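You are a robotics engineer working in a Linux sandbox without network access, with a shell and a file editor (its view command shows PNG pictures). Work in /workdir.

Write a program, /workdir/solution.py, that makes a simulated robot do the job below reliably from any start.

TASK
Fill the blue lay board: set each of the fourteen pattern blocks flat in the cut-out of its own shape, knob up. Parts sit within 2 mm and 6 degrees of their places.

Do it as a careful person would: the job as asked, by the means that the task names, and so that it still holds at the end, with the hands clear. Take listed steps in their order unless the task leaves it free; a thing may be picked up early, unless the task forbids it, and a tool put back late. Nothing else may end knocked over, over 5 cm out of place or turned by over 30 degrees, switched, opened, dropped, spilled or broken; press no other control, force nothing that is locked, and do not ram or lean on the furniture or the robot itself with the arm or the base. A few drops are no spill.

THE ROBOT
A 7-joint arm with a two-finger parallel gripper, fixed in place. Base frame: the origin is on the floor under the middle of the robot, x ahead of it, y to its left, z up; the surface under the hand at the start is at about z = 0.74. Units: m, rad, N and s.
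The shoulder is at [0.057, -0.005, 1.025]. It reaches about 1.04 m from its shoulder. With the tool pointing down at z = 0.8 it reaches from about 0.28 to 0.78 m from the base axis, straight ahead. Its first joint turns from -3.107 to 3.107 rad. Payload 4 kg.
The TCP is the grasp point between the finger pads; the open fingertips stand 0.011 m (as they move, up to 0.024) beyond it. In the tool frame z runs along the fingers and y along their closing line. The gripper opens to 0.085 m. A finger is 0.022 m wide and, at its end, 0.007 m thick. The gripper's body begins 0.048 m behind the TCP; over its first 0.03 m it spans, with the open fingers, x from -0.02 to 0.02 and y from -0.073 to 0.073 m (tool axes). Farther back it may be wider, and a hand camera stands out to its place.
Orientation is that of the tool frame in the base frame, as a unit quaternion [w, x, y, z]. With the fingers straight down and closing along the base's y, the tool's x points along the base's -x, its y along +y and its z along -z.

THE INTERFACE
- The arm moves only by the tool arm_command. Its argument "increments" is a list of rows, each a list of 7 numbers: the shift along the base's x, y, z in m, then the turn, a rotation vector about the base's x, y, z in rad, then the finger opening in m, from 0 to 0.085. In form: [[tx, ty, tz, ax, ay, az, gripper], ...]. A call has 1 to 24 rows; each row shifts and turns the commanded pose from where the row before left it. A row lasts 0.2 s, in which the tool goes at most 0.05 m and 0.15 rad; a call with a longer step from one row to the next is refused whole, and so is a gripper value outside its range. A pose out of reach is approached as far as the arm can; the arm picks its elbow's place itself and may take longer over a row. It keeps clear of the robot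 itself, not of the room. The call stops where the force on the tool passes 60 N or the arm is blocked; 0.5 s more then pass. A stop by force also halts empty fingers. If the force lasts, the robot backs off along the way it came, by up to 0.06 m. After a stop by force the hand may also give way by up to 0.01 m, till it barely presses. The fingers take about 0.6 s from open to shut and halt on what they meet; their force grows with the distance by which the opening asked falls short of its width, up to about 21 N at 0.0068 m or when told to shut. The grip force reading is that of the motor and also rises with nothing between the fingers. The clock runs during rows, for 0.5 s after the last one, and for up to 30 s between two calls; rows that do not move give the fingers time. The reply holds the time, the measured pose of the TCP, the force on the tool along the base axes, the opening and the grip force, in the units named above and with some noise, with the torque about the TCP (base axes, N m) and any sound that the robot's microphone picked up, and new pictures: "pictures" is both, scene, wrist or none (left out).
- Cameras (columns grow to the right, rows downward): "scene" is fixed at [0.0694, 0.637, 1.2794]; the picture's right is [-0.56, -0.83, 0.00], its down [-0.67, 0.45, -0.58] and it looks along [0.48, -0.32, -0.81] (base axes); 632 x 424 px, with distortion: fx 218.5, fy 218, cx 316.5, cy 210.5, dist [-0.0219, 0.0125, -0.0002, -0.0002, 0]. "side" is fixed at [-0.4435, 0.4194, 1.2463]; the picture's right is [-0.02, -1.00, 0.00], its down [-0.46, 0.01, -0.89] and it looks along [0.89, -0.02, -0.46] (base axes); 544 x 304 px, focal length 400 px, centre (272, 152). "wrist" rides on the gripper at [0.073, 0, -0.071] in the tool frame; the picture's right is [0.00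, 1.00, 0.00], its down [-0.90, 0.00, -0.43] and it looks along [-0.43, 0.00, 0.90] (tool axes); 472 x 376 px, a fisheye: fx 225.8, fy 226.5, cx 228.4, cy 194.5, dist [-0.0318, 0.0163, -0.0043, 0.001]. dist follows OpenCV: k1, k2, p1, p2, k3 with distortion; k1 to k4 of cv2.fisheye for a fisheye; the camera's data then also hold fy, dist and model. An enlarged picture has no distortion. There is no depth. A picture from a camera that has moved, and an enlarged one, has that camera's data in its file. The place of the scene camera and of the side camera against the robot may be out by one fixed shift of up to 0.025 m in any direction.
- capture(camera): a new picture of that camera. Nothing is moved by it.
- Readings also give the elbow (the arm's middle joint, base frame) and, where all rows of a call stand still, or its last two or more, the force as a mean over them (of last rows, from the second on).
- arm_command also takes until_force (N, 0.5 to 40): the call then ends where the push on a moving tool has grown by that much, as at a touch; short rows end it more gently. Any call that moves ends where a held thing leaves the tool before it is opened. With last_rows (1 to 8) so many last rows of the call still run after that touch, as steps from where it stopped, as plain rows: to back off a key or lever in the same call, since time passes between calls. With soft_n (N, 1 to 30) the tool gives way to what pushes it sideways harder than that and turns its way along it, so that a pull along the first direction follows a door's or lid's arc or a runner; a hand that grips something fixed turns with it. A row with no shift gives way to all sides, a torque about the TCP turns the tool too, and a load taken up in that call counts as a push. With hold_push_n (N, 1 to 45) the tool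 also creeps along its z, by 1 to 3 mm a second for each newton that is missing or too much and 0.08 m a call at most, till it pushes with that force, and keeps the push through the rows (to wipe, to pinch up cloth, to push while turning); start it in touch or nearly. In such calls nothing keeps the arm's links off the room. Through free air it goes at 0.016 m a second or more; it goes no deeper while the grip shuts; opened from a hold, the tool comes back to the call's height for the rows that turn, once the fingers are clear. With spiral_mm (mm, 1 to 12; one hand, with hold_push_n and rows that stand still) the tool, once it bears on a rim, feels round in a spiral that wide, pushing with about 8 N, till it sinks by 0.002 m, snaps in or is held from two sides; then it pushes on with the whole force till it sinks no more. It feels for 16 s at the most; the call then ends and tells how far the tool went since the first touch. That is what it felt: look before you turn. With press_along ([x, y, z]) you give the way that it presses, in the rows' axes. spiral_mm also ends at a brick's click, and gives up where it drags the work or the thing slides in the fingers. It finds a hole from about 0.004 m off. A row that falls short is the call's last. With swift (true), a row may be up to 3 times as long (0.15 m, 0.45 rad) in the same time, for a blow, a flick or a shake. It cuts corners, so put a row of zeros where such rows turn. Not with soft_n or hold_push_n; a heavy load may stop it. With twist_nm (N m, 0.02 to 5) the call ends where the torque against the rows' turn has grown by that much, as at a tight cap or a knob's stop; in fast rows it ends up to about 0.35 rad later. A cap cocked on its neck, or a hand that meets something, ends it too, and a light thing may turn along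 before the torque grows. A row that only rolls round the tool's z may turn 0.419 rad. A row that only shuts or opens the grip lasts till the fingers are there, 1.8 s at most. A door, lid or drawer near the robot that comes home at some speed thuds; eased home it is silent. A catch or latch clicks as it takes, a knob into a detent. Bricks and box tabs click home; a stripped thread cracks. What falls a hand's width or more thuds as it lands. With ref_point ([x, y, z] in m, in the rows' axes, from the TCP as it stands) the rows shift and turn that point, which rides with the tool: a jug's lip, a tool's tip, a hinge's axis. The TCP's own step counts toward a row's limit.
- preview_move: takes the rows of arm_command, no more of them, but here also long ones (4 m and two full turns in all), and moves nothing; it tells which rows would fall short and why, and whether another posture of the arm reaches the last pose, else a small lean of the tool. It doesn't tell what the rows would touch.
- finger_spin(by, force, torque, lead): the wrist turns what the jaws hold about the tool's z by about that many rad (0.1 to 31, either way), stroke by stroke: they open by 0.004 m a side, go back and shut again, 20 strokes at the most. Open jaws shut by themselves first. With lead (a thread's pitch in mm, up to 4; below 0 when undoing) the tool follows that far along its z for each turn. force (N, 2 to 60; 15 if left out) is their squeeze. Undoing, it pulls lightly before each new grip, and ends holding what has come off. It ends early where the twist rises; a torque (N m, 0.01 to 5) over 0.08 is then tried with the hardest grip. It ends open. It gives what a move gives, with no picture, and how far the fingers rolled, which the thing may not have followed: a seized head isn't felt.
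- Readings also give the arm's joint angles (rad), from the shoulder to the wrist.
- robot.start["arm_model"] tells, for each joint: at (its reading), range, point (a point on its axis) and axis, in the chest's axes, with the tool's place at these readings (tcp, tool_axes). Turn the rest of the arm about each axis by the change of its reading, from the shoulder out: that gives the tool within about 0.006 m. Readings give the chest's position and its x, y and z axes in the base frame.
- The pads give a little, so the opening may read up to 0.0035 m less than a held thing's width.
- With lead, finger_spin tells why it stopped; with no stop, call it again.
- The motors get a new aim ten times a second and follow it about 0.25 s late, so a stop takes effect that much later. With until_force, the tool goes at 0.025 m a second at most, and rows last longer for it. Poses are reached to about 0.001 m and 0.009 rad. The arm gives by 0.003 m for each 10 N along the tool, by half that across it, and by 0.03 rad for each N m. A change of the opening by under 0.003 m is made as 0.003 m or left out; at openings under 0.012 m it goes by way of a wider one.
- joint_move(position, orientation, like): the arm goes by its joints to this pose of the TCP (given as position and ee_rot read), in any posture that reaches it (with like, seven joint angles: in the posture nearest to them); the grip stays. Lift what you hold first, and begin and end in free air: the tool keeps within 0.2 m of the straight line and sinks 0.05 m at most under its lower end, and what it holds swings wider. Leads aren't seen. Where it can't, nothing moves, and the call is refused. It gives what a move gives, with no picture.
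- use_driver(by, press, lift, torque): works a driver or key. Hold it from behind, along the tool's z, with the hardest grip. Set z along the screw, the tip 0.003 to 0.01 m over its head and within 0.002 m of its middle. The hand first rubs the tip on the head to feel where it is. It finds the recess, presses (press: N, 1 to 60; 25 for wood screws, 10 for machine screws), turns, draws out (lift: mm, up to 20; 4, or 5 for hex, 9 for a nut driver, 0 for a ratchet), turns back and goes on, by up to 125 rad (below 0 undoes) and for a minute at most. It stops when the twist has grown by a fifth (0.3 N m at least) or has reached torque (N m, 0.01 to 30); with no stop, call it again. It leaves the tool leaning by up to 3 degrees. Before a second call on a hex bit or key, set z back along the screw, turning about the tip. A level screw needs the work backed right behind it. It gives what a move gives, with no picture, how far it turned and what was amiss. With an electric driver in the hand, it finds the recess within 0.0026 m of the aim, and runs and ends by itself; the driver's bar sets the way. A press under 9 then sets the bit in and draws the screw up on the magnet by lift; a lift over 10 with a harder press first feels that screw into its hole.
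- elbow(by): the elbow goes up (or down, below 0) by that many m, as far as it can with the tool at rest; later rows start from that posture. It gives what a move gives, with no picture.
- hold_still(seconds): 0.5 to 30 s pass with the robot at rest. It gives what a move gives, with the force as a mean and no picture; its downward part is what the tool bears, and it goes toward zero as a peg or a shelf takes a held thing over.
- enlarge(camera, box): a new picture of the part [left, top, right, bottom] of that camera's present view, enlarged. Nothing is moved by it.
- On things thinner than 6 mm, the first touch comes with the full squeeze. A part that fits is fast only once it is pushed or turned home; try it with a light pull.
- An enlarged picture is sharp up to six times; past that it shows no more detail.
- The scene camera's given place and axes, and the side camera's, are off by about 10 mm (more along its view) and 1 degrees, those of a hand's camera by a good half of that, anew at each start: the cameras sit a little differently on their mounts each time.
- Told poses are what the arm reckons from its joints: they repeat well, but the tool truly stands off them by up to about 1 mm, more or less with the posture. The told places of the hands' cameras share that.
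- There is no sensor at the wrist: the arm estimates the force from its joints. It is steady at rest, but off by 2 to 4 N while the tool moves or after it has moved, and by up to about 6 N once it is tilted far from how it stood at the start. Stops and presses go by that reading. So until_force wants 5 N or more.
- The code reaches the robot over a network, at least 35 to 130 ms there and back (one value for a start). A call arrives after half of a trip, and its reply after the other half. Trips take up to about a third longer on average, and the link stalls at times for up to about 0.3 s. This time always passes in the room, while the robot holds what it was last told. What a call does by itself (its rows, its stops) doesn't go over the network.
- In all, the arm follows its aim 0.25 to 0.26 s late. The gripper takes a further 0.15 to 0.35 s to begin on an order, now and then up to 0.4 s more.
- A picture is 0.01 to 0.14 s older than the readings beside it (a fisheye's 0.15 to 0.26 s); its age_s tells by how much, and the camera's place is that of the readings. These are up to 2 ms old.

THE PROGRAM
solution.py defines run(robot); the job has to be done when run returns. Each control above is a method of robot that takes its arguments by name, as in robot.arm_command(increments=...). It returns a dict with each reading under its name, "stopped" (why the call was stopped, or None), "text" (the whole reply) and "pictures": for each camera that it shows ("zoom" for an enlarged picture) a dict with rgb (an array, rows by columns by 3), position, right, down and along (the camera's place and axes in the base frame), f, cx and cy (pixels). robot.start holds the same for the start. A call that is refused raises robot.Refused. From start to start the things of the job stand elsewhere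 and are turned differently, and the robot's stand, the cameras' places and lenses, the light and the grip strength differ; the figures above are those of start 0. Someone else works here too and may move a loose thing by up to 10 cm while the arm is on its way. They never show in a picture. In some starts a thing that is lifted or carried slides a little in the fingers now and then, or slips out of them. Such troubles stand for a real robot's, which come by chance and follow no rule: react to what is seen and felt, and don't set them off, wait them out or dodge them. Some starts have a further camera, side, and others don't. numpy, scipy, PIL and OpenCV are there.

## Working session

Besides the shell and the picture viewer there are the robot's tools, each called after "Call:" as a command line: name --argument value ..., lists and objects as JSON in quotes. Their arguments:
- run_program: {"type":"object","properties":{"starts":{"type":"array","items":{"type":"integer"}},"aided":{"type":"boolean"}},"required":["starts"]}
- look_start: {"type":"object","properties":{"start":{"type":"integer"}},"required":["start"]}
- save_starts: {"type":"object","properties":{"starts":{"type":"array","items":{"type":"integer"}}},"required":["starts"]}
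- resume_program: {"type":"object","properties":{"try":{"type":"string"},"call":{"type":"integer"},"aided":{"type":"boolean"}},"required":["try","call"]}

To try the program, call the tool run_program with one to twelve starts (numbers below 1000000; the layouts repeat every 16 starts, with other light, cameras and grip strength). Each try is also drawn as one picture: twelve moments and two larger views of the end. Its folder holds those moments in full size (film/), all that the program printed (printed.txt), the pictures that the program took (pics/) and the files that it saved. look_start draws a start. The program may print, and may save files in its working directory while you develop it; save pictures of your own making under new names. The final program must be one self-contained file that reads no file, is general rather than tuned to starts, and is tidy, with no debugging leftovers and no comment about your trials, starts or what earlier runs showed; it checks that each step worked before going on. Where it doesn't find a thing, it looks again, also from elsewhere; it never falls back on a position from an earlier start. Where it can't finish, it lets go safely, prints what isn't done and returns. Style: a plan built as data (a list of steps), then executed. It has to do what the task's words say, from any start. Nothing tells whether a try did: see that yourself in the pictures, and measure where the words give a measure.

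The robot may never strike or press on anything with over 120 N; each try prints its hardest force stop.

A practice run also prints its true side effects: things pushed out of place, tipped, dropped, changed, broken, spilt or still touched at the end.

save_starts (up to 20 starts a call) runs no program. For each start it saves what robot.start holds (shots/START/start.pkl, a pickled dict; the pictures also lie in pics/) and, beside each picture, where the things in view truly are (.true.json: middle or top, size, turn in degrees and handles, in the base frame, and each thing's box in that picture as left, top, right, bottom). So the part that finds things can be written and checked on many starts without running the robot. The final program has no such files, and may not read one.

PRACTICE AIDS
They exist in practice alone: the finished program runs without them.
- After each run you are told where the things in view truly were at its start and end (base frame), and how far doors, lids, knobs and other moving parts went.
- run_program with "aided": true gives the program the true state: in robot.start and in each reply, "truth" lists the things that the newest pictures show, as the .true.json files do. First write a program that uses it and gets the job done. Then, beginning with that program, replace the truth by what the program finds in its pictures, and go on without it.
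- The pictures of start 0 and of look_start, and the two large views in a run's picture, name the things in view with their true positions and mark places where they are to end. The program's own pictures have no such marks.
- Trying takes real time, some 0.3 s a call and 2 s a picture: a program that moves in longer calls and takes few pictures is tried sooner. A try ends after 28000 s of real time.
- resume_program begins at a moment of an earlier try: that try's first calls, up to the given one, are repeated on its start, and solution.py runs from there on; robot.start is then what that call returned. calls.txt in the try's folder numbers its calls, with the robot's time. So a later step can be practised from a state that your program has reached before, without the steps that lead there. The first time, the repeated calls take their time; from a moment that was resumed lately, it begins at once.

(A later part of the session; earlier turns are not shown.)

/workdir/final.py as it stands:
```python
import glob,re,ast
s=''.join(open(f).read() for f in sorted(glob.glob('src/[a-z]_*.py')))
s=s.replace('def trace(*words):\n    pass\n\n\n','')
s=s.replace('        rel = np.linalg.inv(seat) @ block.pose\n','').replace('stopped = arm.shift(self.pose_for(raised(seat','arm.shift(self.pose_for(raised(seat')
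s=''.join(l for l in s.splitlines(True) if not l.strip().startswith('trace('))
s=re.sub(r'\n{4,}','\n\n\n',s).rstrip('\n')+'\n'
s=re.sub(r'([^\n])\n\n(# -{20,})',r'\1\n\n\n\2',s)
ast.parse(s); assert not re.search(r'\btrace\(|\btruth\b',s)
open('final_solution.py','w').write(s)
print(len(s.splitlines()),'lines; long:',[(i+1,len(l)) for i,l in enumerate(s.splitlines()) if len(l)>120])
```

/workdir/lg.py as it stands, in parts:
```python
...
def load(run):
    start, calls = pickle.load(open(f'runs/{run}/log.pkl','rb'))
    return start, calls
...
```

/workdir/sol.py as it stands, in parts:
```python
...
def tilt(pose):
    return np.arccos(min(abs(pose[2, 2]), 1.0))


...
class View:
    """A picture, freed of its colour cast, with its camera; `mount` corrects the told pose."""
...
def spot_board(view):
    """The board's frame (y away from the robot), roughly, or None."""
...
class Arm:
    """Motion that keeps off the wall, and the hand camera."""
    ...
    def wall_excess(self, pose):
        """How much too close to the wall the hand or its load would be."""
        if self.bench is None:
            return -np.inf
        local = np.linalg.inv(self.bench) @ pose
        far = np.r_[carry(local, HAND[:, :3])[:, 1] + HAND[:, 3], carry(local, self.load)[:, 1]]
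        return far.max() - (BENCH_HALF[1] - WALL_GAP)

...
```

Call:
save_starts --starts '[3100,3101,3102,3103,3104,3105,3106,3107,3108,3109,3110,3111,3112,3113,3114,3115,3116,3117,3118,3119]'

```text
shots/3100: start.pkl, pics/000_scene.true.json, pics/000_wrist.true.json, pics/000_side.true.json
shots/3101: start.pkl, pics/000_scene.true.json, pics/000_wrist.true.json, pics/000_side.true.json
shots/3102: start.pkl, pics/000_scene.true.json, pics/000_wrist.true.json, pics/000_side.true.json
shots/3103: start.pkl, pics/000_scene.true.json, pics/000_wrist.true.json, pics/000_side.true.json
shots/3104: start.pkl, pics/000_scene.true.json, pics/000_wrist.true.json, pics/000_side.true.json
shots/3105: start.pkl, pics/000_scene.true.json, pics/000_wrist.true.json, pics/000_side.true.json
shots/3106: start.pkl, pics/000_scene.true.json, pics/000_wrist.true.json, pics/000_side.true.json
shots/3107: start.pkl, pics/000_scene.true.json, pics/000_wrist.true.json, pics/000_side.true.json
shots/3108: start.pkl, pics/000_scene.true.json, pics/000_wrist.true.json, pics/000_side.true.json
shots/3109: start.pkl, pics/000_scene.true.json, pics/000_wrist.true.json, pics/000_side.true.json
shots/3110: start.pkl, pics/000_scene.true.json, pics/000_wrist.true.json, pics/000_side.true.json
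shots/3111: start.pkl, pics/000_scene.true.json, pics/000_wrist.true.json, pics/000_side.true.json
shots/3112: start.pkl, pics/000_scene.true.json, pics/000_wrist.true.json, pics/000_side.true.json
shots/3113: start.pkl, pics/000_scene.true.json, pics/000_wrist.true.json, pics/000_side.true.json
shots/3114: start.pkl, pics/000_scene.true.json, pics/000_wrist.true.json, pics/000_side.true.json
shots/3115: start.pkl, pics/000_scene.true.json, pics/000_wrist.true.json, pics/000_side.true.json
shots/3116: start.pkl, pics/000_scene.true.json, pics/000_wrist.true.json, pics/000_side.true.json
shots/3117: start.pkl, pics/000_scene.true.json, pics/000_wrist.true.json, pics/000_side.true.json
shots/3118: start.pkl, pics/000_scene.true.json, pics/000_wrist.true.json, pics/000_side.true.json
shots/3119: start.pkl, pics/000_scene.true.json, pics/000_wrist.true.json, pics/000_side.true.json
```

```bash
cd /workdir && ls shots | wc -l && cat > scan.py <<'E'
import pickle, numpy as np, glob, os, json
from sol import *
np.set_printoptions(precision=2,suppress=True,linewidth=200)
class R: pass
rows=[]
for d in sorted(glob.glob('shots/*'),key=lambda d:int(os.path.basename(d))):
    n=int(os.path.basename(d)); st=pickle.load(open(d+'/start.pkl','rb'))
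    r=R(); r.start=st; arm=Arm(r)
    truth=None
    for f in glob.glob(d+'/pics/*.true.json'):
        t=json.load(open(f)); t=t if isinstance(t,list) else t.get('things',t)
        for o in t:
            if isinstance(o,dict) and 'lay board' in str(o.get('name',o.get('what',''))): truth=o
    pics=st['pictures']; found={c:spot_board(View(pics[c])) for c in ('wrist','scene','side') if c in pics}
    first=next((b for b in found.values() if b is not None),None)
    v=View(pics['wrist'])
    err=None if truth is None or first is None else np.linalg.norm(first[:2,3]-np.array(truth['middle'][:2]))
    arm.bench=first
    rows.append(dict(n=n,q=np.array(st['joint angles']),p=np.array(st['position']),tw=arm.twisted,found=''.join(c[:2] for c,b in found.items() if b is not None),err=err,
       tint=v.tint,br=np.median(pics['wrist']['rgb'][100:250,120:350]),wall=arm.wall_excess(arm.pose),tilt=tilt(arm.pose),f=pics['wrist']['f'],model=pics['wrist'].get('model'),size=pics['wrist']['rgb'].shape,br_=arm.bracket[:3,3],sh=arm.shoulder,op=st['opening'],board=None if truth is None else truth['middle']))
pickle.dump(rows,open('/tmp/scan.pkl','wb'))
print(len(rows),'twisted',[(r['n'],r['q']) for r in rows if r['tw']])
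nt=[r for r in rows if not r['tw']]
print('q range',np.min([r['q'] for r in nt],0),np.max([r['q'] for r in nt],0))
print('big q3',[(r['n'],r['n']%16,r['q'][2]) for r in nt if abs(r['q'][2])>1.35])
print('p range',np.min([r['p'] for r in rows],0),np.max([r['p'] for r in rows],0))
import collections
print(collections.Counter(r['found'] for r in rows)); print('no truth',sum(r['err'] is None for r in rows),'err',sorted([(round(r['err'],3),r['n']) for r in rows if r['err'] is not None])[-5:])
print('wall',sorted([(round(r['wall'],3),r['n']) for r in rows])[-4:],'tilt',max(r['tilt'] for r in rows))
print('f',min(r['f'] for r in rows),max(r['f'] for r in rows),set(r['model'] for r in rows),set(r['size'] for r in rows))
print('bracket',np.ptp([r['br_'] for r in rows],axis=0)*1e3,'shoulder',np.ptp([r['sh'] for r in rows],axis=0)*1e3)
t=sorted(rows,key=lambda r:r['tint'][0]/r['tint'][2]); print('tint',[(r['n'],r['tint']) for r in t[:3]+t[-3:]])
t=sorted(rows,key=lambda r:r['br']); print('bright',[(r['n'],r['br']) for r in t[:4]+t[-4:]])
b=collections.defaultdict(set)
for r in rows:
    if r['board']: b[r['n']%16].add(tuple(np.round(r['board'][:2],2)))
print({k:[tuple(map(float,x)) for x in v] for k,v in sorted(b.items())})
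E
python3 scan.py
```

```text
198Traceback (most recent call last):
  File "/workdir/scan.py", line 17, in <module>
    err=None if truth is None or first is None else np.linalg.norm(first[:2,3]-np.array(truth['middle'][:2]))
                                                                                        ~~~~~^^^^^^^^^^
KeyError: 'middle'
```

```bash
cd /workdir && python3 -c "
import json
t=json.load(open('shots/3000/pics/000_scene.true.json')); print(type(t)); t=t if isinstance(t,list) else t['things']; print(t[0]); print([o for o in t if 'board' in str(o)])"
```

```text
<class 'dict'>
{'name': 'skirt block', 'centre': [0.618, -0.081, 0.753], 'size': [0.07, 0.104, 0.026], 'yaw': 80.0, 'tilt': 0, 'foot_top_z': [0.74, 0.766], 'box': [339, 208, 377, 226]}
[{'name': 'lay board', 'centre': [0.405, 0.337, 0.749], 'size': [0.332, 0.238, 0.018], 'yaw': -45.0, 'tilt': 0, 'foot_top_z': [0.74, 0.758], 'box': [215, 128, 324, 181]}]
```

```bash
cd /workdir && sed -i "s/truth\['middle'\]/truth['centre']/g" scan.py && python3 scan.py
```

```text
198 twisted [(1025, array([ 2.12, -0.78,  1.38,  1.58,  0.77,  1.7 ,  2.45])), (2003, array([ 2.1 , -0.8 ,  1.38,  1.6 ,  0.79,  1.68,  2.46])), (2004, array([ 2.18, -0.76,  1.4 ,  1.58,  0.75,  1.68,  2.4 ])), (3006, array([ 2.18, -0.73,  1.41,  1.54,  0.73,  1.7 ,  2.44])), (3066, array([-2.38, -0.72, -1.44,  1.58, -0.72,  1.65, -2.23])), (3093, array([ 2.23, -0.68,  1.42,  1.64,  0.68,  1.61,  2.32])), (3116, array([ 2.19, -0.87,  1.36,  1.68,  0.85,  1.67,  2.31]))]
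q range [-0.88  0.14 -1.69  1.2  -0.7   1.1  -2.87] [1.67 0.79 1.61 1.83 0.79 1.67 2.74]
big q3 [(1, 1, np.float64(-1.614)), (1028, 4, np.float64(-1.689)), (3008, 0, np.float64(1.517)), (3049, 9, np.float64(-1.66)), (3050, 10, np.float64(1.487)), (3052, 12, np.float64(-1.628)), (3056, 0, np.float64(-1.463)), (3067, 11, np.float64(-1.466)), (3077, 5, np.float64(-1.621)), (3118, 14, np.float64(1.607))]
p range [-0.02 -0.37  0.98] [0.55 0.5  1.09]
Counter({'wrscsi': 196, 'wrsi': 1, 'scsi': 1})
no truth 30 err [(np.float64(0.017), 3009), (np.float64(0.02), 0), (np.float64(0.02), 1045), (np.float64(0.026), 3048), (np.float64(0.043), 3046)]
wall [(np.float64(-0.073), 1002), (np.float64(-0.073), 1019), (np.float64(-0.072), 1059), (np.float64(-0.066), 3114)] tilt 0.005656827850989925
f 225.8 225.8 {'fisheye'} {(376, 472, 3)}
bracket [5.3  1.95 9.85] shoulder [9.8 9.5 0.4]
tint [(1057, array([0.93, 1.01, 1.06], dtype=float32)), (15, array([0.98, 0.98, 1.04], dtype=float32)), (3037, array([0.98, 0.98, 1.04], dtype=float32)), (1002, array([1.09, 1.  , 0.91], dtype=float32)), (7, array([1.1 , 1.01, 0.89], dtype=float32)), (1035, array([1.11, 0.98, 0.91], dtype=float32))]
bright [(1058, np.float64(92.0)), (14, np.float64(108.0)), (3026, np.float64(114.0)), (3076, np.float64(118.0)), (5, np.float64(201.0)), (3030, np.float64(201.0)), (1043, np.float64(219.0)), (3061, np.float64(246.0))]
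{0: [(0.37, 0.37)], 1: [(0.52, 0.0)], 2: [(0.52, 0.05)], 3: [(0.48, -0.05)], 4: [(0.44, 0.37)], 5: [(0.57, 0.0)], 6: [(0.37, 0.37)], 7: [(0.62, 0.05)], 8: [(0.4, 0.34)], 9: [(0.44, 0.37)], 10: [(0.48, 0.05)], 11: [(0.48, -0.1)], 12: [(0.4, 0.34)], 13: [(0.33, 0.41)], 14: [(0.48, 0.34)], 15: [(0.44, 0.3)]}
```

View /workdir/shots/3061/pics/000_wrist.png

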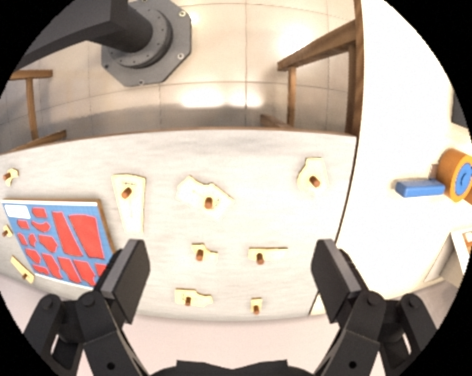

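Call:
run_program --starts '[3061,1058,1035,1057,3046,3066,3118,3052]' --aided true

```text
start 3061: the program ran to its end; ended at 577 s after 542 calls; force stops 0; side effects: none; picture: runs/027_start3061/film.png
truly, at the start (base frame, m): skirt block middle [0.708, -0.263, 0.753], turned 131.0 degrees; skirt block middle [0.468, 0.229, 0.753], turned -96.0 degrees; bodice block middle [0.42, -0.473, 0.753], turned 110.0 degrees; bodice block middle [0.694, 0.318, 0.753], turned -8.0 degrees; bodice block middle [0.451, 0.355, 0.753], turned 147.0 degrees; bodice block middle [0.434, -0.252, 0.753], turned -145.0 degrees; sleeve block middle [0.421, 0.521, 0.753], turned -157.0 degrees; sleeve block middle [0.61, -0.464, 0.753], turned 8.0 degrees; yoke block middle [0.569, 0.463, 0.753], turned -92.0 degrees; collar block middle [0.401, -0.095, 0.753], turned 113.0 degrees; facing block middle [0.564, 0.351, 0.753], turned 4.0 degrees; pocket block middle [0.56, -0.226, 0.753], turned 22.0 degrees; cuff block middle [0.511, -0.365, 0.753], turned -165.0 degrees; cuff block middle [0.723, 0.453, 0.753], turned 2.0 degrees
truly, at the end (base frame, m): skirt block middle [0.534, 0.121, 0.767], turned -90.0 degrees; skirt block middle [0.534, 0.056, 0.767], turned 90.0 degrees; bodice block middle [0.641, 0.13, 0.767], turned -90.0 degrees; bodice block middle [0.641, 0.07, 0.767], turned -90.0 degrees; bodice block middle [0.642, 0.011, 0.767], turned -90.0 degrees; bodice block middle [0.642, -0.047, 0.767], turned -91.0 degrees; sleeve block middle [0.62, -0.117, 0.767], turned -90.0 degrees; sleeve block middle [0.566, -0.019, 0.767], turned -90.0 degrees; yoke block middle [0.668, -0.117, 0.767], turned -90.0 degrees; collar block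 middle [0.519, -0.018, 0.767], turned -90.0 degrees; facing block middle [0.564, -0.085, 0.767], turned -89.0 degrees; pocket block middle [0.565, -0.135, 0.767], turned -90.0 degrees; cuff block middle [0.519, -0.099, 0.767], turned -90.0 degrees; cuff block middle [0.483, -0.008, 0.767], turned -90.0 degrees; lay board middle [0.575, 0.002, 0.749], turned -90.0 degrees
pick: the fingers did not close on a knob
pick: a block slipped out of the fingers
All 14 blocks lie in their cut-outs.

start 1058: the program ran to its end; ended at 678 s after 593 calls; force stops 0; side effects: none; picture: runs/027_start1058/film.png
truly, at the start (base frame, m): skirt block middle [0.499, -0.234, 0.753], turned 97.0 degrees; skirt block middle [0.412, 0.355, 0.753], turned -5.0 degrees; bodice block middle [0.364, -0.273, 0.753], turned -8.0 degrees; bodice block middle [0.642, 0.492, 0.753], turned 49.0 degrees; bodice block middle [0.68, 0.319, 0.753], turned -1.0 degrees; bodice block middle [0.551, -0.373, 0.753], turned -21.0 degrees; sleeve block middle [0.477, 0.482, 0.753], turned -115.0 degrees; sleeve block middle [0.638, -0.219, 0.753], turned -109.0 degrees; yoke block middle [0.56, 0.329, 0.753], turned 8.0 degrees; collar block middle [0.363, -0.196, 0.753], turned 5.0 degrees; facing block middle [0.695, 0.214, 0.753], turned -17.0 degrees; pocket block middle [0.664, -0.34, 0.753], turned 70.0 degrees; cuff block middle [0.711, -0.124, 0.753], turned -114.0 degrees; cuff block middle [0.332, 0.387, 0.753], turned -84.0 degrees; lay board middle [0.525, 0.052, 0.749], turned -90.0 degrees
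truly, at the end (base frame, m): skirt block middle [0.484, 0.171, 0.767], turned -90.0 degrees; skirt block middle [0.483, 0.106, 0.767], turned 90.0 degrees; bodice block middle [0.591, 0.18, 0.767], turned -90.0 degrees; bodice block middle [0.591, 0.12, 0.767], turned -90.0 degrees; bodice block middle [0.591, 0.062, 0.767], turned -90.0 degrees; bodice block middle [0.591, 0.003, 0.767], turned -90.0 degrees; sleeve block middle [0.517, 0.031, 0.767], turned -90.0 degrees; sleeve block middle [0.571, -0.067, 0.767], turned -90.0 degrees; yoke block middle [0.617, -0.067, 0.767], turned -90.0 degrees; collar block middle [0.469, 0.031, 0.767], turned -90.0 degrees; facing block middle [0.515, -0.035, 0.767], turned -90.0 degrees; pocket block middle [0.515, -0.084, 0.767], turned -90.0 degrees; cuff block middle [0.433, 0.042, 0.767], turned -90.0 degrees; cuff block middle [0.469, -0.048, 0.767], turned -90.0 degrees; lay board middle [0.525, 0.052, 0.749], turned -90.0 degrees
insert: a block slipped out of the fingers
identify: no block where one was expected
bring_over: a block slipped out of the fingers
identify: no block where one was expected
identify: no block where one was expected
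All 14 blocks lie in their cut-outs.

start 1035: the program ran to its end; ended at 486 s after 455 calls; force stops 0; side effects: none; picture: runs/027_start1035/film.png
truly, at the start (base frame, m): skirt block middle [0.391, -0.346, 0.753], turned 97.0 degrees; skirt block middle [0.293, -0.054, 0.753], turned -179.0 degrees; bodice block middle [0.297, -0.18, 0.753], turned -157.0 degrees; bodice block middle [0.572, 0.354, 0.753], turned -94.0 degrees; bodice block middle [0.518, 0.144, 0.753], turned -66.0 degrees; bodice block middle [0.482, -0.452, 0.753], turned -152.0 degrees; sleeve block middle [0.413, 0.257, 0.753], turned -175.0 degrees; sleeve block middle [0.641, -0.357, 0.753], turned -88.0 degrees; yoke block middle [0.453, 0.422, 0.753], turned -87.0 degrees; collar block middle [0.607, -0.466, 0.753], turned 71.0 degrees; facing block middle [0.292, 0.261, 0.753], turned -82.0 degrees; pocket block middle [0.529, -0.326, 0.753], turned 101.0 degrees; cuff block middle [0.646, -0.138, 0.753], turned 158.0 degrees; cuff block middle [0.396, 0.156, 0.753], turned -20.0 degrees; lay board middle [0.475, -0.098, 0.749], turned -90.0 degrees
truly, at the end (base frame, m): skirt block middle [0.434, 0.021, 0.767], turned -90.0 degrees; skirt block middle [0.434, -0.044, 0.767], turned 90.0 degrees; bodice block middle [0.541, 0.03, 0.767], turned -90.0 degrees; bodice block middle [0.541, -0.03, 0.767], turned -90.0 degrees; bodice block middle [0.542, -0.089, 0.767], turned -90.0 degrees; bodice block middle [0.542, -0.147, 0.767], turned -90.0 degrees; sleeve block middle [0.52, -0.216, 0.767], turned -90.0 degrees; sleeve block middle [0.466, -0.119, 0.767], turned -90.0 degrees; yoke block middle [0.567, -0.217, 0.767], turned -90.0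 degrees; collar block middle [0.418, -0.119, 0.767], turned -90.0 degrees; facing block middle [0.464, -0.185, 0.767], turned -90.0 degrees; pocket block middle [0.465, -0.234, 0.767], turned -90.0 degrees; cuff block middle [0.383, -0.108, 0.767], turned -90.0 degrees; cuff block middle [0.42, -0.198, 0.767], turned -90.0 degrees; lay board middle [0.475, -0.098, 0.749], turned -90.0 degrees
All 14 blocks lie in their cut-outs.

start 1057: the program ran to its end; ended at 433 s after 422 calls; force stops 0; side effects: none; picture: runs/027_start1057/film.png
truly, at the start (base frame, m): skirt block middle [0.585, -0.469, 0.753], turned -101.0 degrees; skirt block middle [0.644, 0.461, 0.753], turned -147.0 degrees; bodice block middle [0.356, -0.323, 0.753], turned 151.0 degrees; bodice block middle [0.499, 0.375, 0.753], turned -110.0 degrees; bodice block middle [0.531, 0.27, 0.753], turned -117.0 degrees; bodice block middle [0.406, -0.212, 0.753], turned 98.0 degrees; sleeve block middle [0.397, 0.268, 0.753], turned -177.0 degrees; sleeve block middle [0.66, -0.357, 0.753], turned -146.0 degrees; yoke block middle [0.454, 0.495, 0.753], turned 8.0 degrees; collar block middle [0.56, -0.29, 0.753], turned -53.0 degrees; facing block middle [0.371, 0.419, 0.753], turned 105.0 degrees; pocket block middle [0.447, -0.385, 0.753], turned 3.0 degrees; cuff block middle [0.63, -0.253, 0.753], turned -113.0 degrees; cuff block middle [0.305, 0.228, 0.753], turned -115.0 degrees; lay board middle [0.525, 0.002, 0.749], turned -90.0 degrees
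truly, at the end (base frame, m): skirt block middle [0.484, 0.121, 0.767], turned -90.0 degrees; skirt block middle [0.483, 0.056, 0.767], turned 90.0 degrees; bodice block middle [0.591, 0.13, 0.767], turned -90.0 degrees; bodice block middle [0.591, 0.071, 0.767], turned -90.0 degrees; bodice block middle [0.591, 0.011, 0.767], turned -90.0 degrees; bodice block middle [0.592, -0.047, 0.767], turned -90.0 degrees; sleeve block middle [0.571, -0.117, 0.767], turned -90.0 degrees; sleeve block middle [0.516, -0.019, 0.767], turned -90.0 degrees; yoke block middle [0.617, -0.117, 0.767], turned -90.0 degrees; collar block middle [0.469, -0.019, 0.767], turned -90.0 degrees; facing block middle [0.514, -0.085, 0.767], turned -90.0 degrees; pocket block middle [0.516, -0.134, 0.767], turned -91.0 degrees; cuff block middle [0.433, -0.008, 0.767], turned -90.0 degrees; cuff block middle [0.469, -0.098, 0.767], turned -90.0 degrees; lay board middle [0.525, 0.002, 0.749], turned -90.0 degrees
All 14 blocks lie in their cut-outs.

start 3046: the program ran to its end; ended at 545 s after 486 calls; force stops 0; side effects: none; picture: runs/027_start3046/film.png
truly, at the start (base frame, m): skirt block middle [0.65, 0.245, 0.753], turned 100.0 degrees; skirt block middle [0.178, 0.309, 0.753], turned -121.0 degrees; bodice block middle [0.515, 0.021, 0.753], turned 84.0 degrees; bodice block middle [0.246, 0.672, 0.753], turned 130.0 degrees; bodice block middle [0.361, 0.636, 0.753], turned 27.0 degrees; bodice block middle [0.427, 0.09, 0.753], turned -1.0 degrees; sleeve block middle [0.139, 0.79, 0.753], turned 9.0 degrees; sleeve block middle [0.682, 0.042, 0.753], turned 19.0 degrees; yoke block middle [0.444, 0.545, 0.753], turned -142.0 degrees; collar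 block middle [0.535, 0.454, 0.753], turned 115.0 degrees; facing block middle [0.094, 0.597, 0.753], turned -17.0 degrees; pocket block middle [0.736, 0.176, 0.753], turned -16.0 degrees; cuff block middle [0.515, 0.177, 0.753], turned -109.0 degrees; cuff block middle [0.091, 0.693, 0.753], turned 145.0 degrees; lay board middle [0.37, 0.373, 0.749], turned -45.0 degrees
truly, at the end (base frame, m): skirt block middle [0.257, 0.428, 0.767], turned -45.0 degrees; skirt block middle [0.302, 0.381, 0.767], turned 135.0 degrees; bodice block middle [0.326, 0.51, 0.767], turned -45.0 degrees; bodice block middle [0.368, 0.468, 0.767], turned -45.0 degrees; bodice block middle [0.411, 0.426, 0.767], turned -45.0 degrees; bodice block middle [0.452, 0.384, 0.767], turned -45.0 degrees; sleeve block middle [0.378, 0.352, 0.767], turned -45.0 degrees; sleeve block middle [0.486, 0.32, 0.767], turned -45.0 degrees; yoke block middle [0.519, 0.354, 0.767], turned -45.0 degrees; collar block middle [0.344, 0.319, 0.767], turned -45.0 degrees; facing block middle [0.424, 0.303, 0.767], turned -46.0 degrees; pocket block middle [0.46, 0.27, 0.767], turned -45.0 degrees; cuff block middle [0.312, 0.301, 0.767], turned -45.0 degrees; cuff block middle [0.401, 0.262, 0.767], turned -45.0 degrees; lay board middle [0.37, 0.373, 0.749], turned -45.0 degrees
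All 14 blocks lie in their cut-outs.

start 3066: the program ran to its end; ended at 502 s after 472 calls; force stops 0; side effects: none; picture: runs/027_start3066/film.png
truly, at the start (base frame, m): skirt block middle [0.575, -0.182, 0.753], turned -73.0 degrees; skirt block middle [0.388, 0.316, 0.753], turned 88.0 degrees; bodice block middle [0.427, -0.284, 0.753], turned -116.0 degrees; bodice block middle [0.325, 0.413, 0.753], turned 167.0 degrees; bodice block middle [0.652, 0.13, 0.753], turned -21.0 degrees; bodice block middle [0.336, -0.423, 0.753], turned -106.0 degrees; sleeve block middle [0.345, 0.515, 0.753], turned 38.0 degrees; sleeve block middle [0.636, -0.311, 0.753], turned 164.0 degrees; yoke block middle [0.305, 0.184, 0.753], turned -70.0 degrees; collar block middle [0.531, -0.298, 0.753], turned -71.0 degrees; facing block middle [0.556, 0.552, 0.753], turned -64.0 degrees; pocket block middle [0.495, -0.423, 0.753], turned -73.0 degrees; cuff block middle [0.462, -0.187, 0.753], turned 49.0 degrees; cuff block middle [0.569, 0.29, 0.753], turned 41.0 degrees; lay board middle [0.475, 0.052, 0.749], turned -90.0 degrees
truly, at the end (base frame, m): skirt block middle [0.434, 0.171, 0.767], turned -90.0 degrees; skirt block middle [0.433, 0.106, 0.767], turned 91.0 degrees; bodice block middle [0.541, 0.18, 0.767], turned -90.0 degrees; bodice block middle [0.541, 0.12, 0.767], turned -90.0 degrees; bodice block middle [0.542, 0.061, 0.767], turned -90.0 degrees; bodice block middle [0.542, 0.003, 0.767], turned -90.0 degrees; sleeve block middle [0.466, 0.031, 0.767], turned -90.0 degrees; sleeve block middle [0.52, -0.067, 0.767], turned -90.0 degrees; yoke block middle [0.566, -0.067, 0.767], turned -90.0 degrees; collar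 block middle [0.419, 0.031, 0.767], turned -90.0 degrees; facing block middle [0.464, -0.035, 0.767], turned -90.0 degrees; pocket block middle [0.465, -0.084, 0.767], turned -90.0 degrees; cuff block middle [0.419, -0.048, 0.767], turned -90.0 degrees; cuff block middle [0.383, 0.042, 0.767], turned -90.0 degrees; lay board middle [0.475, 0.052, 0.749], turned -90.0 degrees
All 14 blocks lie in their cut-outs.

start 3118: the program ran to its end; ended at 604 s after 560 calls; force stops 0; side effects: none; picture: runs/027_start3118/film.png
truly, at the start (base frame, m): skirt block middle [0.766, 0.134, 0.753], turned -140.0 degrees; skirt block middle [0.171, 0.414, 0.753], turned -158.0 degrees; bodice block middle [0.852, -0.001, 0.753], turned -120.0 degrees; bodice block middle [0.331, 0.594, 0.753], turned -15.0 degrees; bodice block middle [0.52, 0.56, 0.753], turned 5.0 degrees; bodice block middle [0.722, 0.269, 0.753], turned 159.0 degrees; sleeve block middle [0.209, 0.605, 0.753], turned -148.0 degrees; sleeve block middle [0.655, 0.101, 0.753], turned -10.0 degrees; yoke block middle [0.266, 0.478, 0.753], turned 159.0 degrees; collar block middle [0.711, -0.03, 0.753], turned 82.0 degrees; facing block middle [0.161, 0.672, 0.753], turned 2.0 degrees; pocket block middle [0.593, 0.039, 0.753], turned -25.0 degrees; cuff block middle [0.47, 0.089, 0.753], turned -105.0 degrees; cuff block middle [0.447, 0.609, 0.753], turned -126.0 degrees
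truly, at the end (base frame, m): skirt block middle [0.363, 0.393, 0.767], turned -45.0 degrees; skirt block middle [0.409, 0.346, 0.767], turned 135.0 degrees; bodice block middle [0.433, 0.475, 0.767], turned -45.0 degrees; bodice block middle [0.475, 0.432, 0.767], turned -45.0 degrees; bodice block middle [0.517, 0.391, 0.767], turned -45.0 degrees; bodice block middle [0.557, 0.35, 0.767], turned -45.0 degrees; sleeve block middle [0.485, 0.317, 0.767], turned -45.0 degrees; sleeve block middle [0.592, 0.285, 0.767], turned -45.0 degrees; yoke block middle [0.625, 0.318, 0.767], turned -45.0 degrees; collar block middle [0.45, 0.283, 0.767], turned -45.0 degrees; facing block middle [0.53, 0.268, 0.767], turned -45.0 degrees; pocket block middle [0.565, 0.235, 0.767], turned -45.0 degrees; cuff block middle [0.508, 0.227, 0.767], turned -44.0 degrees; cuff block middle [0.418, 0.265, 0.767], turned -45.0 degrees; lay board middle [0.476, 0.337, 0.749], turned -45.0 degrees
pick: a block slipped out of the fingers
bring_over: a block slipped out of the fingers
identify: no block where one was expected
All 14 blocks lie in their cut-outs.

start 3052: the program ran to its end; ended at 592 s after 544 calls; force stops 0; side effects: none; picture: runs/027_start3052/film.png
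truly, at the start (base frame, m): skirt block middle [0.805, 0.049, 0.753], turned -128.0 degrees; skirt block middle [0.219, 0.528, 0.753], turned -95.0 degrees; bodice block middle [0.579, -0.017, 0.753], turned -154.0 degrees; bodice block middle [0.273, 0.666, 0.753], turned -30.0 degrees; bodice block middle [0.091, 0.635, 0.753], turned -2.0 degrees; bodice block middle [0.556, 0.118, 0.753], turned 54.0 degrees; sleeve block middle [0.345, 0.601, 0.753], turned 122.0 degrees; sleeve block middle [0.631, 0.243, 0.753], turned 30.0 degrees; yoke block middle [0.227, 0.276, 0.753], turned 110.0 degrees; collar block middle [0.443, 0.066, 0.753], turned -103.0 degrees; facing block middle [0.144, 0.725, 0.753], turned 88.0 degrees; pocket block middle [0.673, 0.1, 0.753], turned -168.0 degrees; cuff block middle [0.643, -0.145, 0.753], turned -44.0 degrees; cuff block middle [0.036, 0.486, 0.753], turned 74.0 degrees; lay board middle [0.405, 0.337, 0.749], turned -45.0 degrees
truly, at the end (base frame, m): skirt block middle [0.293, 0.393, 0.767], turned -45.0 degrees; skirt block middle [0.337, 0.345, 0.767], turned 135.0 degrees; bodice block middle [0.362, 0.474, 0.767], turned -45.0 degrees; bodice block middle [0.404, 0.432, 0.767], turned -45.0 degrees; bodice block middle [0.446, 0.39, 0.767], turned -45.0 degrees; bodice block middle [0.486, 0.349, 0.767], turned -45.0 degrees; sleeve block middle [0.521, 0.284, 0.767], turned -45.0 degrees; sleeve block middle [0.414, 0.316, 0.767], turned -45.0 degrees; yoke block middle [0.555, 0.317, 0.767], turned -45.0 degrees; collar block middle [0.38, 0.283, 0.767], turned -45.0 degrees; facing block middle [0.458, 0.267, 0.767], turned -45.0 degrees; pocket block middle [0.494, 0.234, 0.767], turned -46.0 degrees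; cuff block middle [0.347, 0.265, 0.767], turned -45.0 degrees; cuff block middle [0.436, 0.227, 0.767], turned -45.0 degrees; lay board middle [0.405, 0.337, 0.749], turned -45.0 degrees
bring_over: a block slipped out of the fingers
bring_over: a block slipped out of the fingers
identify: no block where one was expected
All 14 blocks lie in their cut-outs.
```

```bash
cd /workdir && python3 - <<'E'
import glob,re,numpy as np
for f in sorted(glob.glob('runs/027_start*/out.txt')):
    L=open(f).read().splitlines()
    ident=[float(re.search(r'\] \d+ ([\d.]+) \[',l).group(1)) for l in L if ' identify [' in l]
    held=[float(l.split()[2]) for l in L if ' held ' in l and 'STOPPED' not in l]
    pre=[float(l.split()[2]) for l in L if ' pre-grasp ' in l]
    j=[(float(l.split()[3]),float(l.split()[5]),float(l.split()[7])) for l in L if ' judge ' in l]; j=np.array(j)
    print(f.split('/')[1],'ident',sorted(ident)[:4],'pre',sorted(pre)[:2],'held',sorted(held)[:3],'judge score',j[:,0].min(),'misfit',j[:,1].max(),'proud',j[:,2].min(),j[:,2].max(),[l.split()[2] for l in L if ' spots ' in l],[l.split()[-1][:5] for l in L if ' mount ' in l])
E
grep -B3 -A6 TROUBLE runs/027_start3061/out.txt | cut -c1-170; grep -B3 -A5 "TROUBLE insert" runs/027_start1058/out.txt | cut -c1-170
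```

```text
027_start1035 ident [0.9, 0.92, 0.97, 0.97] pre [0.98, 0.98] held [0.95, 0.95, 0.96] judge score 0.97 misfit 0.84 proud -1.05 0.65 ['14'] ['0.024']
027_start1057 ident [0.94, 0.94, 0.94, 0.99] pre [0.99, 0.99] held [0.97, 0.97, 0.98] judge score 0.99 misfit 0.98 proud -0.77 0.54 ['14'] ['0.042']
027_start1058 ident [0.0, 0.0, 0.15, 0.92] pre [0.98, 0.98] held [0.97, 0.98, 0.99] judge score 0.97 misfit 0.75 proud -0.62 0.87 ['14', '15', '6'] ['0.035']
027_start3046 ident [0.91, 0.92, 0.94, 0.99] pre [0.98, 0.98] held [0.92, 0.94, 0.96] judge score 0.94 misfit 0.81 proud -1.15 0.29 ['14'] ['0.039']
027_start3052 ident [0.38, 0.91, 0.92, 0.95] pre [0.98, 0.98] held [0.93, 0.95, 0.96] judge score 0.95 misfit 1.1 proud -1.12 0.68 ['14', '10', '4'] ['0.041']
027_start3061 ident [0.85, 0.9, 0.91, 0.95] pre [0.98, 0.99] held [0.94, 0.96, 0.98] judge score 0.99 misfit 0.87 proud -0.73 0.98 ['14', '14', '7'] ['0.034']
027_start3066 ident [0.94, 0.95, 0.96, 0.97] pre [0.97, 0.97] held [0.95, 0.96, 0.96] judge score 0.81 misfit 1.08 proud -0.77 0.41 ['14'] ['0.029']
027_start3118 ident [0.31, 0.88, 0.93, 0.96] pre [0.97, 0.97] held [0.95, 0.95, 0.96] judge score 0.97 misfit 1.26 proud -1.12 0.44 ['14', '10', '5'] ['0.032']
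 82 identify [0.5634, 0.3528] 9 0.97 [0.5623, 0.3499, 0.7464] 0.0
 86 pre-grasp 1.0 [-0.83  0.26 -0.05]
 89 grip 0.0
 89 TROUBLE pick Trouble('the fingers did not close on a knob')
 95 follow [0. 0.] 0.0015000104904174805
115 spots 14 [[0.566, 0.463], [0.636, 0.317], [0.515, -0.367], [0.708, -0.261], [0.464, 0.228], [0.455, 0.356], [0.693, 0.313], [0.432, -0.252], [0.428, -0.474], [0.402, 
119 identify [0.5662, 0.4631] 11 1.0 [0.566, 0.463, 0.7471] 0.0
123 pre-grasp 1.0 [-0.47  0.49  0.13]
126 grip 0.0128
130   board 243 244 [-0.4   1.42  1.17] [-0.51  0.16  0.5 ]
--
285 pre-grasp 1.0 [-0.11  0.13  1.24]
288 grip 0.0128
289 STOPPED stopped in row 5: the held thing left the tool; the commanded pose is now the measured one
289 TROUBLE pick Trouble('a block slipped out of the fingers')
294 follow [0. 0.] 0.0015000104904174805
314 spots 7 [[0.695, 0.315], [0.432, -0.252], [0.428, -0.474], [0.402, -0.094], [0.427, 0.518], [0.609, -0.467], [0.716, 0.449]]
318 identify [0.6947, 0.3147] 2 1.0 [0.6973, 0.3143, 0.7466] 0.0
322 pre-grasp 1.0 [-0.75  0.5   0.63]
325 grip 0.0128
329   board 292 293 [-0.72  0.23  1.04] [0.31 0.36 0.74]
 66 grip 0.0129
 71   board 532 578 [ 0.32 -0.24  0.2 ] [-2.15 -0.34  0.83]
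 71   held 1.0 [-0.64  0.4  37.63] [ 0.31 -0.07 -1.05] misfit 1.74 knob [-0.12  0.15 26.95] tilt 0.6
 72 TROUBLE insert Trouble('a block slipped out of the fingers')
 78 follow [0. 0.] 0.0015000104904174805
 98 spots 15 [[0.478, 0.169], [0.59, 0.098], [0.553, -0.377], [0.475, 0.481], [0.633, -0.218], [0.558, 0.328], [0.414, 0.351], [0.658, -0.342], [0.368, -0.198], [0.365, -
102 identify [0.4784, 0.1688] 1 1.0 [0.4797, 0.1708, 0.7602] 0.2
106 pre-grasp 1.0 [0.14 0.28 0.16]
109 grip 0.0129
```

View /workdir/runs/027_start3061/film.png

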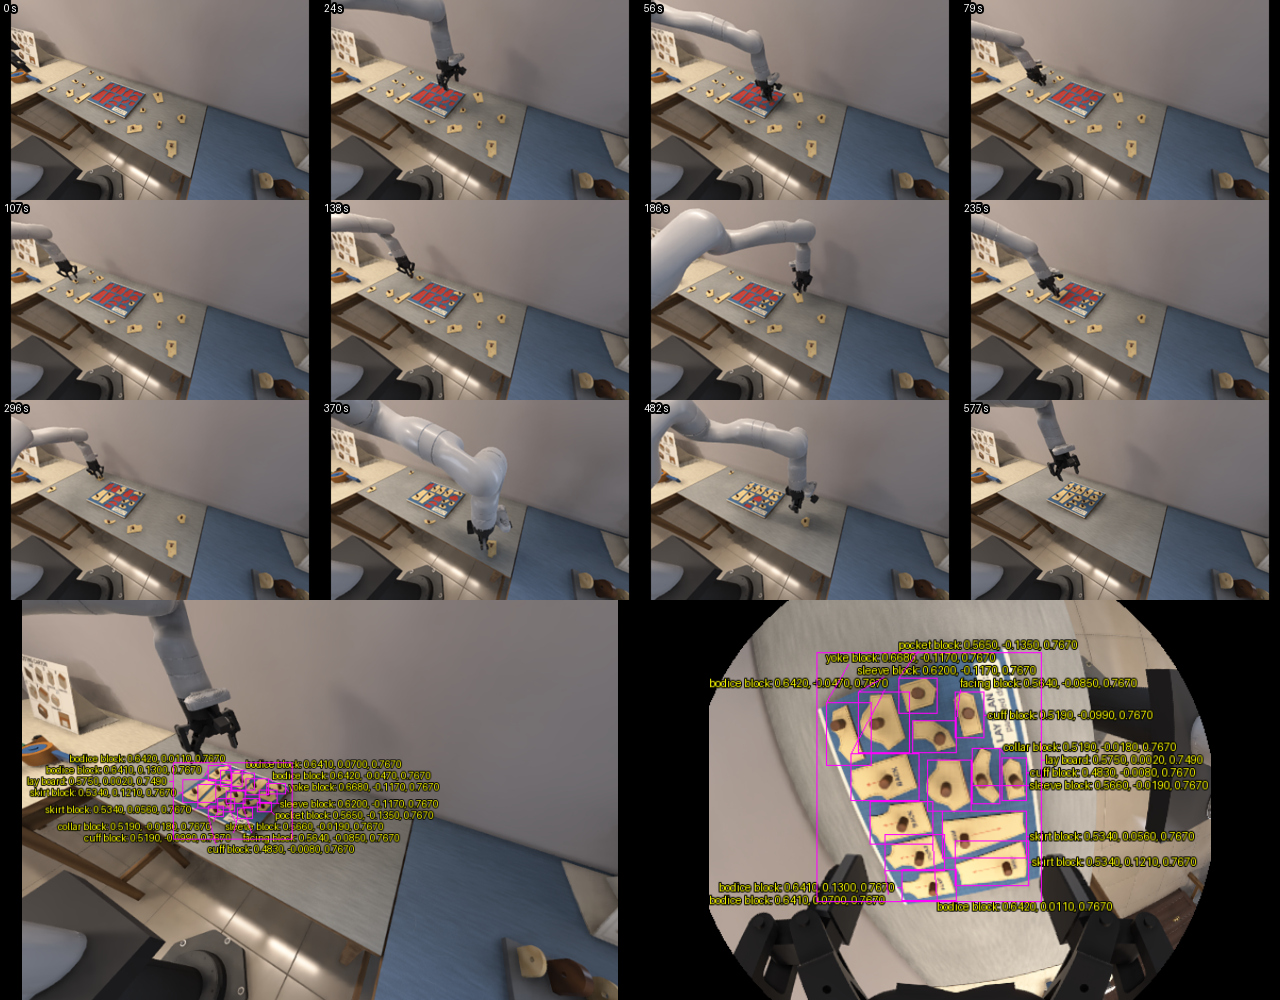

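```bash
cd /workdir && python3 - <<'E'
s=open('final.py').read()
s=s.replace("s=re.sub(r'\\n{4,}'","s=s.replace('        seat = self.nearby @ cutout.seat\\n        return block.pose, seat\\n','        return block.pose, self.nearby @ cutout.seat\\n')\ns=re.sub(r'\\n{4,}'",1)
open('final.py','w').write(s)
E
cp final_solution.py /tmp/prev_final.py; python3 final.py && cp final_solution.py solution.py && diff /tmp/prev_final.py solution.py; python3 -m pyflakes solution.py; python3 -c "import solution"; md5sum solution.py
```

```text
1526 lines; long: []
715c715
<         self.width, self.roll = reply["opening"], reply["joint angles"][6]
---
>         self.width, self.joints = reply["opening"], reply["joint angles"]
717a718,726
>     @property
>     def roll(self):
>         return self.joints[6]
> 
>     @property
>     def twisted(self):
>         """Whether shoulder, elbow or wrist stands flipped, so that the joints soon meet their stops."""
>         return self.joints[1] < 0 or abs(self.joints[2]) > 2.0 or self.joints[5] < 0
> 
842a852,868
>     def untwist(self):
>         """Draw a twisted arm in, well off bench and wall, and give it its plain posture there."""
>         if not self.twisted:
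>             return
>         bearing = self.swing(self.shoulder + (1, 0, 0), self.pose[:3, 3])
>         home = self.shoulder + (0.38 * np.cos(bearing), 0.38 * np.sin(bearing), 0.03)
>         self.rise()
>         self.shift(tool_pose(home, to_posture(self.pose)[5]))
>         if self.pose[2, 3] < home[2] - 0.1:
>             raise Trouble("there is no room to change the arm's posture")
>         roll = float(np.clip(self.roll, -2.0, 2.0))
>         x, y, z, w = Rotation.from_matrix(tool_pose(home, bearing + roll - np.pi)[:3, :3]).as_quat().tolist()
>         self.note(self.robot.joint_move(position=home.tolist(), orientation=[w, x, y, z],
>                                         like=[float(bearing), 0.2, 0.0, 1.65, 0.0, 1.3, roll]))
>         if self.twisted:
>             raise Trouble("the arm did not take its plain posture")
> 
1337,1338c1363
<         seat = self.nearby @ cutout.seat
<         return block.pose, seat
---
>         return block.pose, self.nearby @ cutout.seat
1454c1479,1480
<         return [Step(job.find_board), Step(job.read_board), Step(job.survey)] if may_search else []
---
>         opening = [Step(job.find_board), Step(job.arm.untwist), Step(job.read_board), Step(job.survey)]
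>         return opening if may_search else []
1491c1517
<             for remedy in (job.put_aside, job.put_down, job.start_over):
---
>             for remedy in (job.put_aside, job.put_down, job.start_over, job.arm.untwist):
2543ec91eb9f19cce5e303bf959b9e1e  solution.py
python3.13: No module named pyflakes
```

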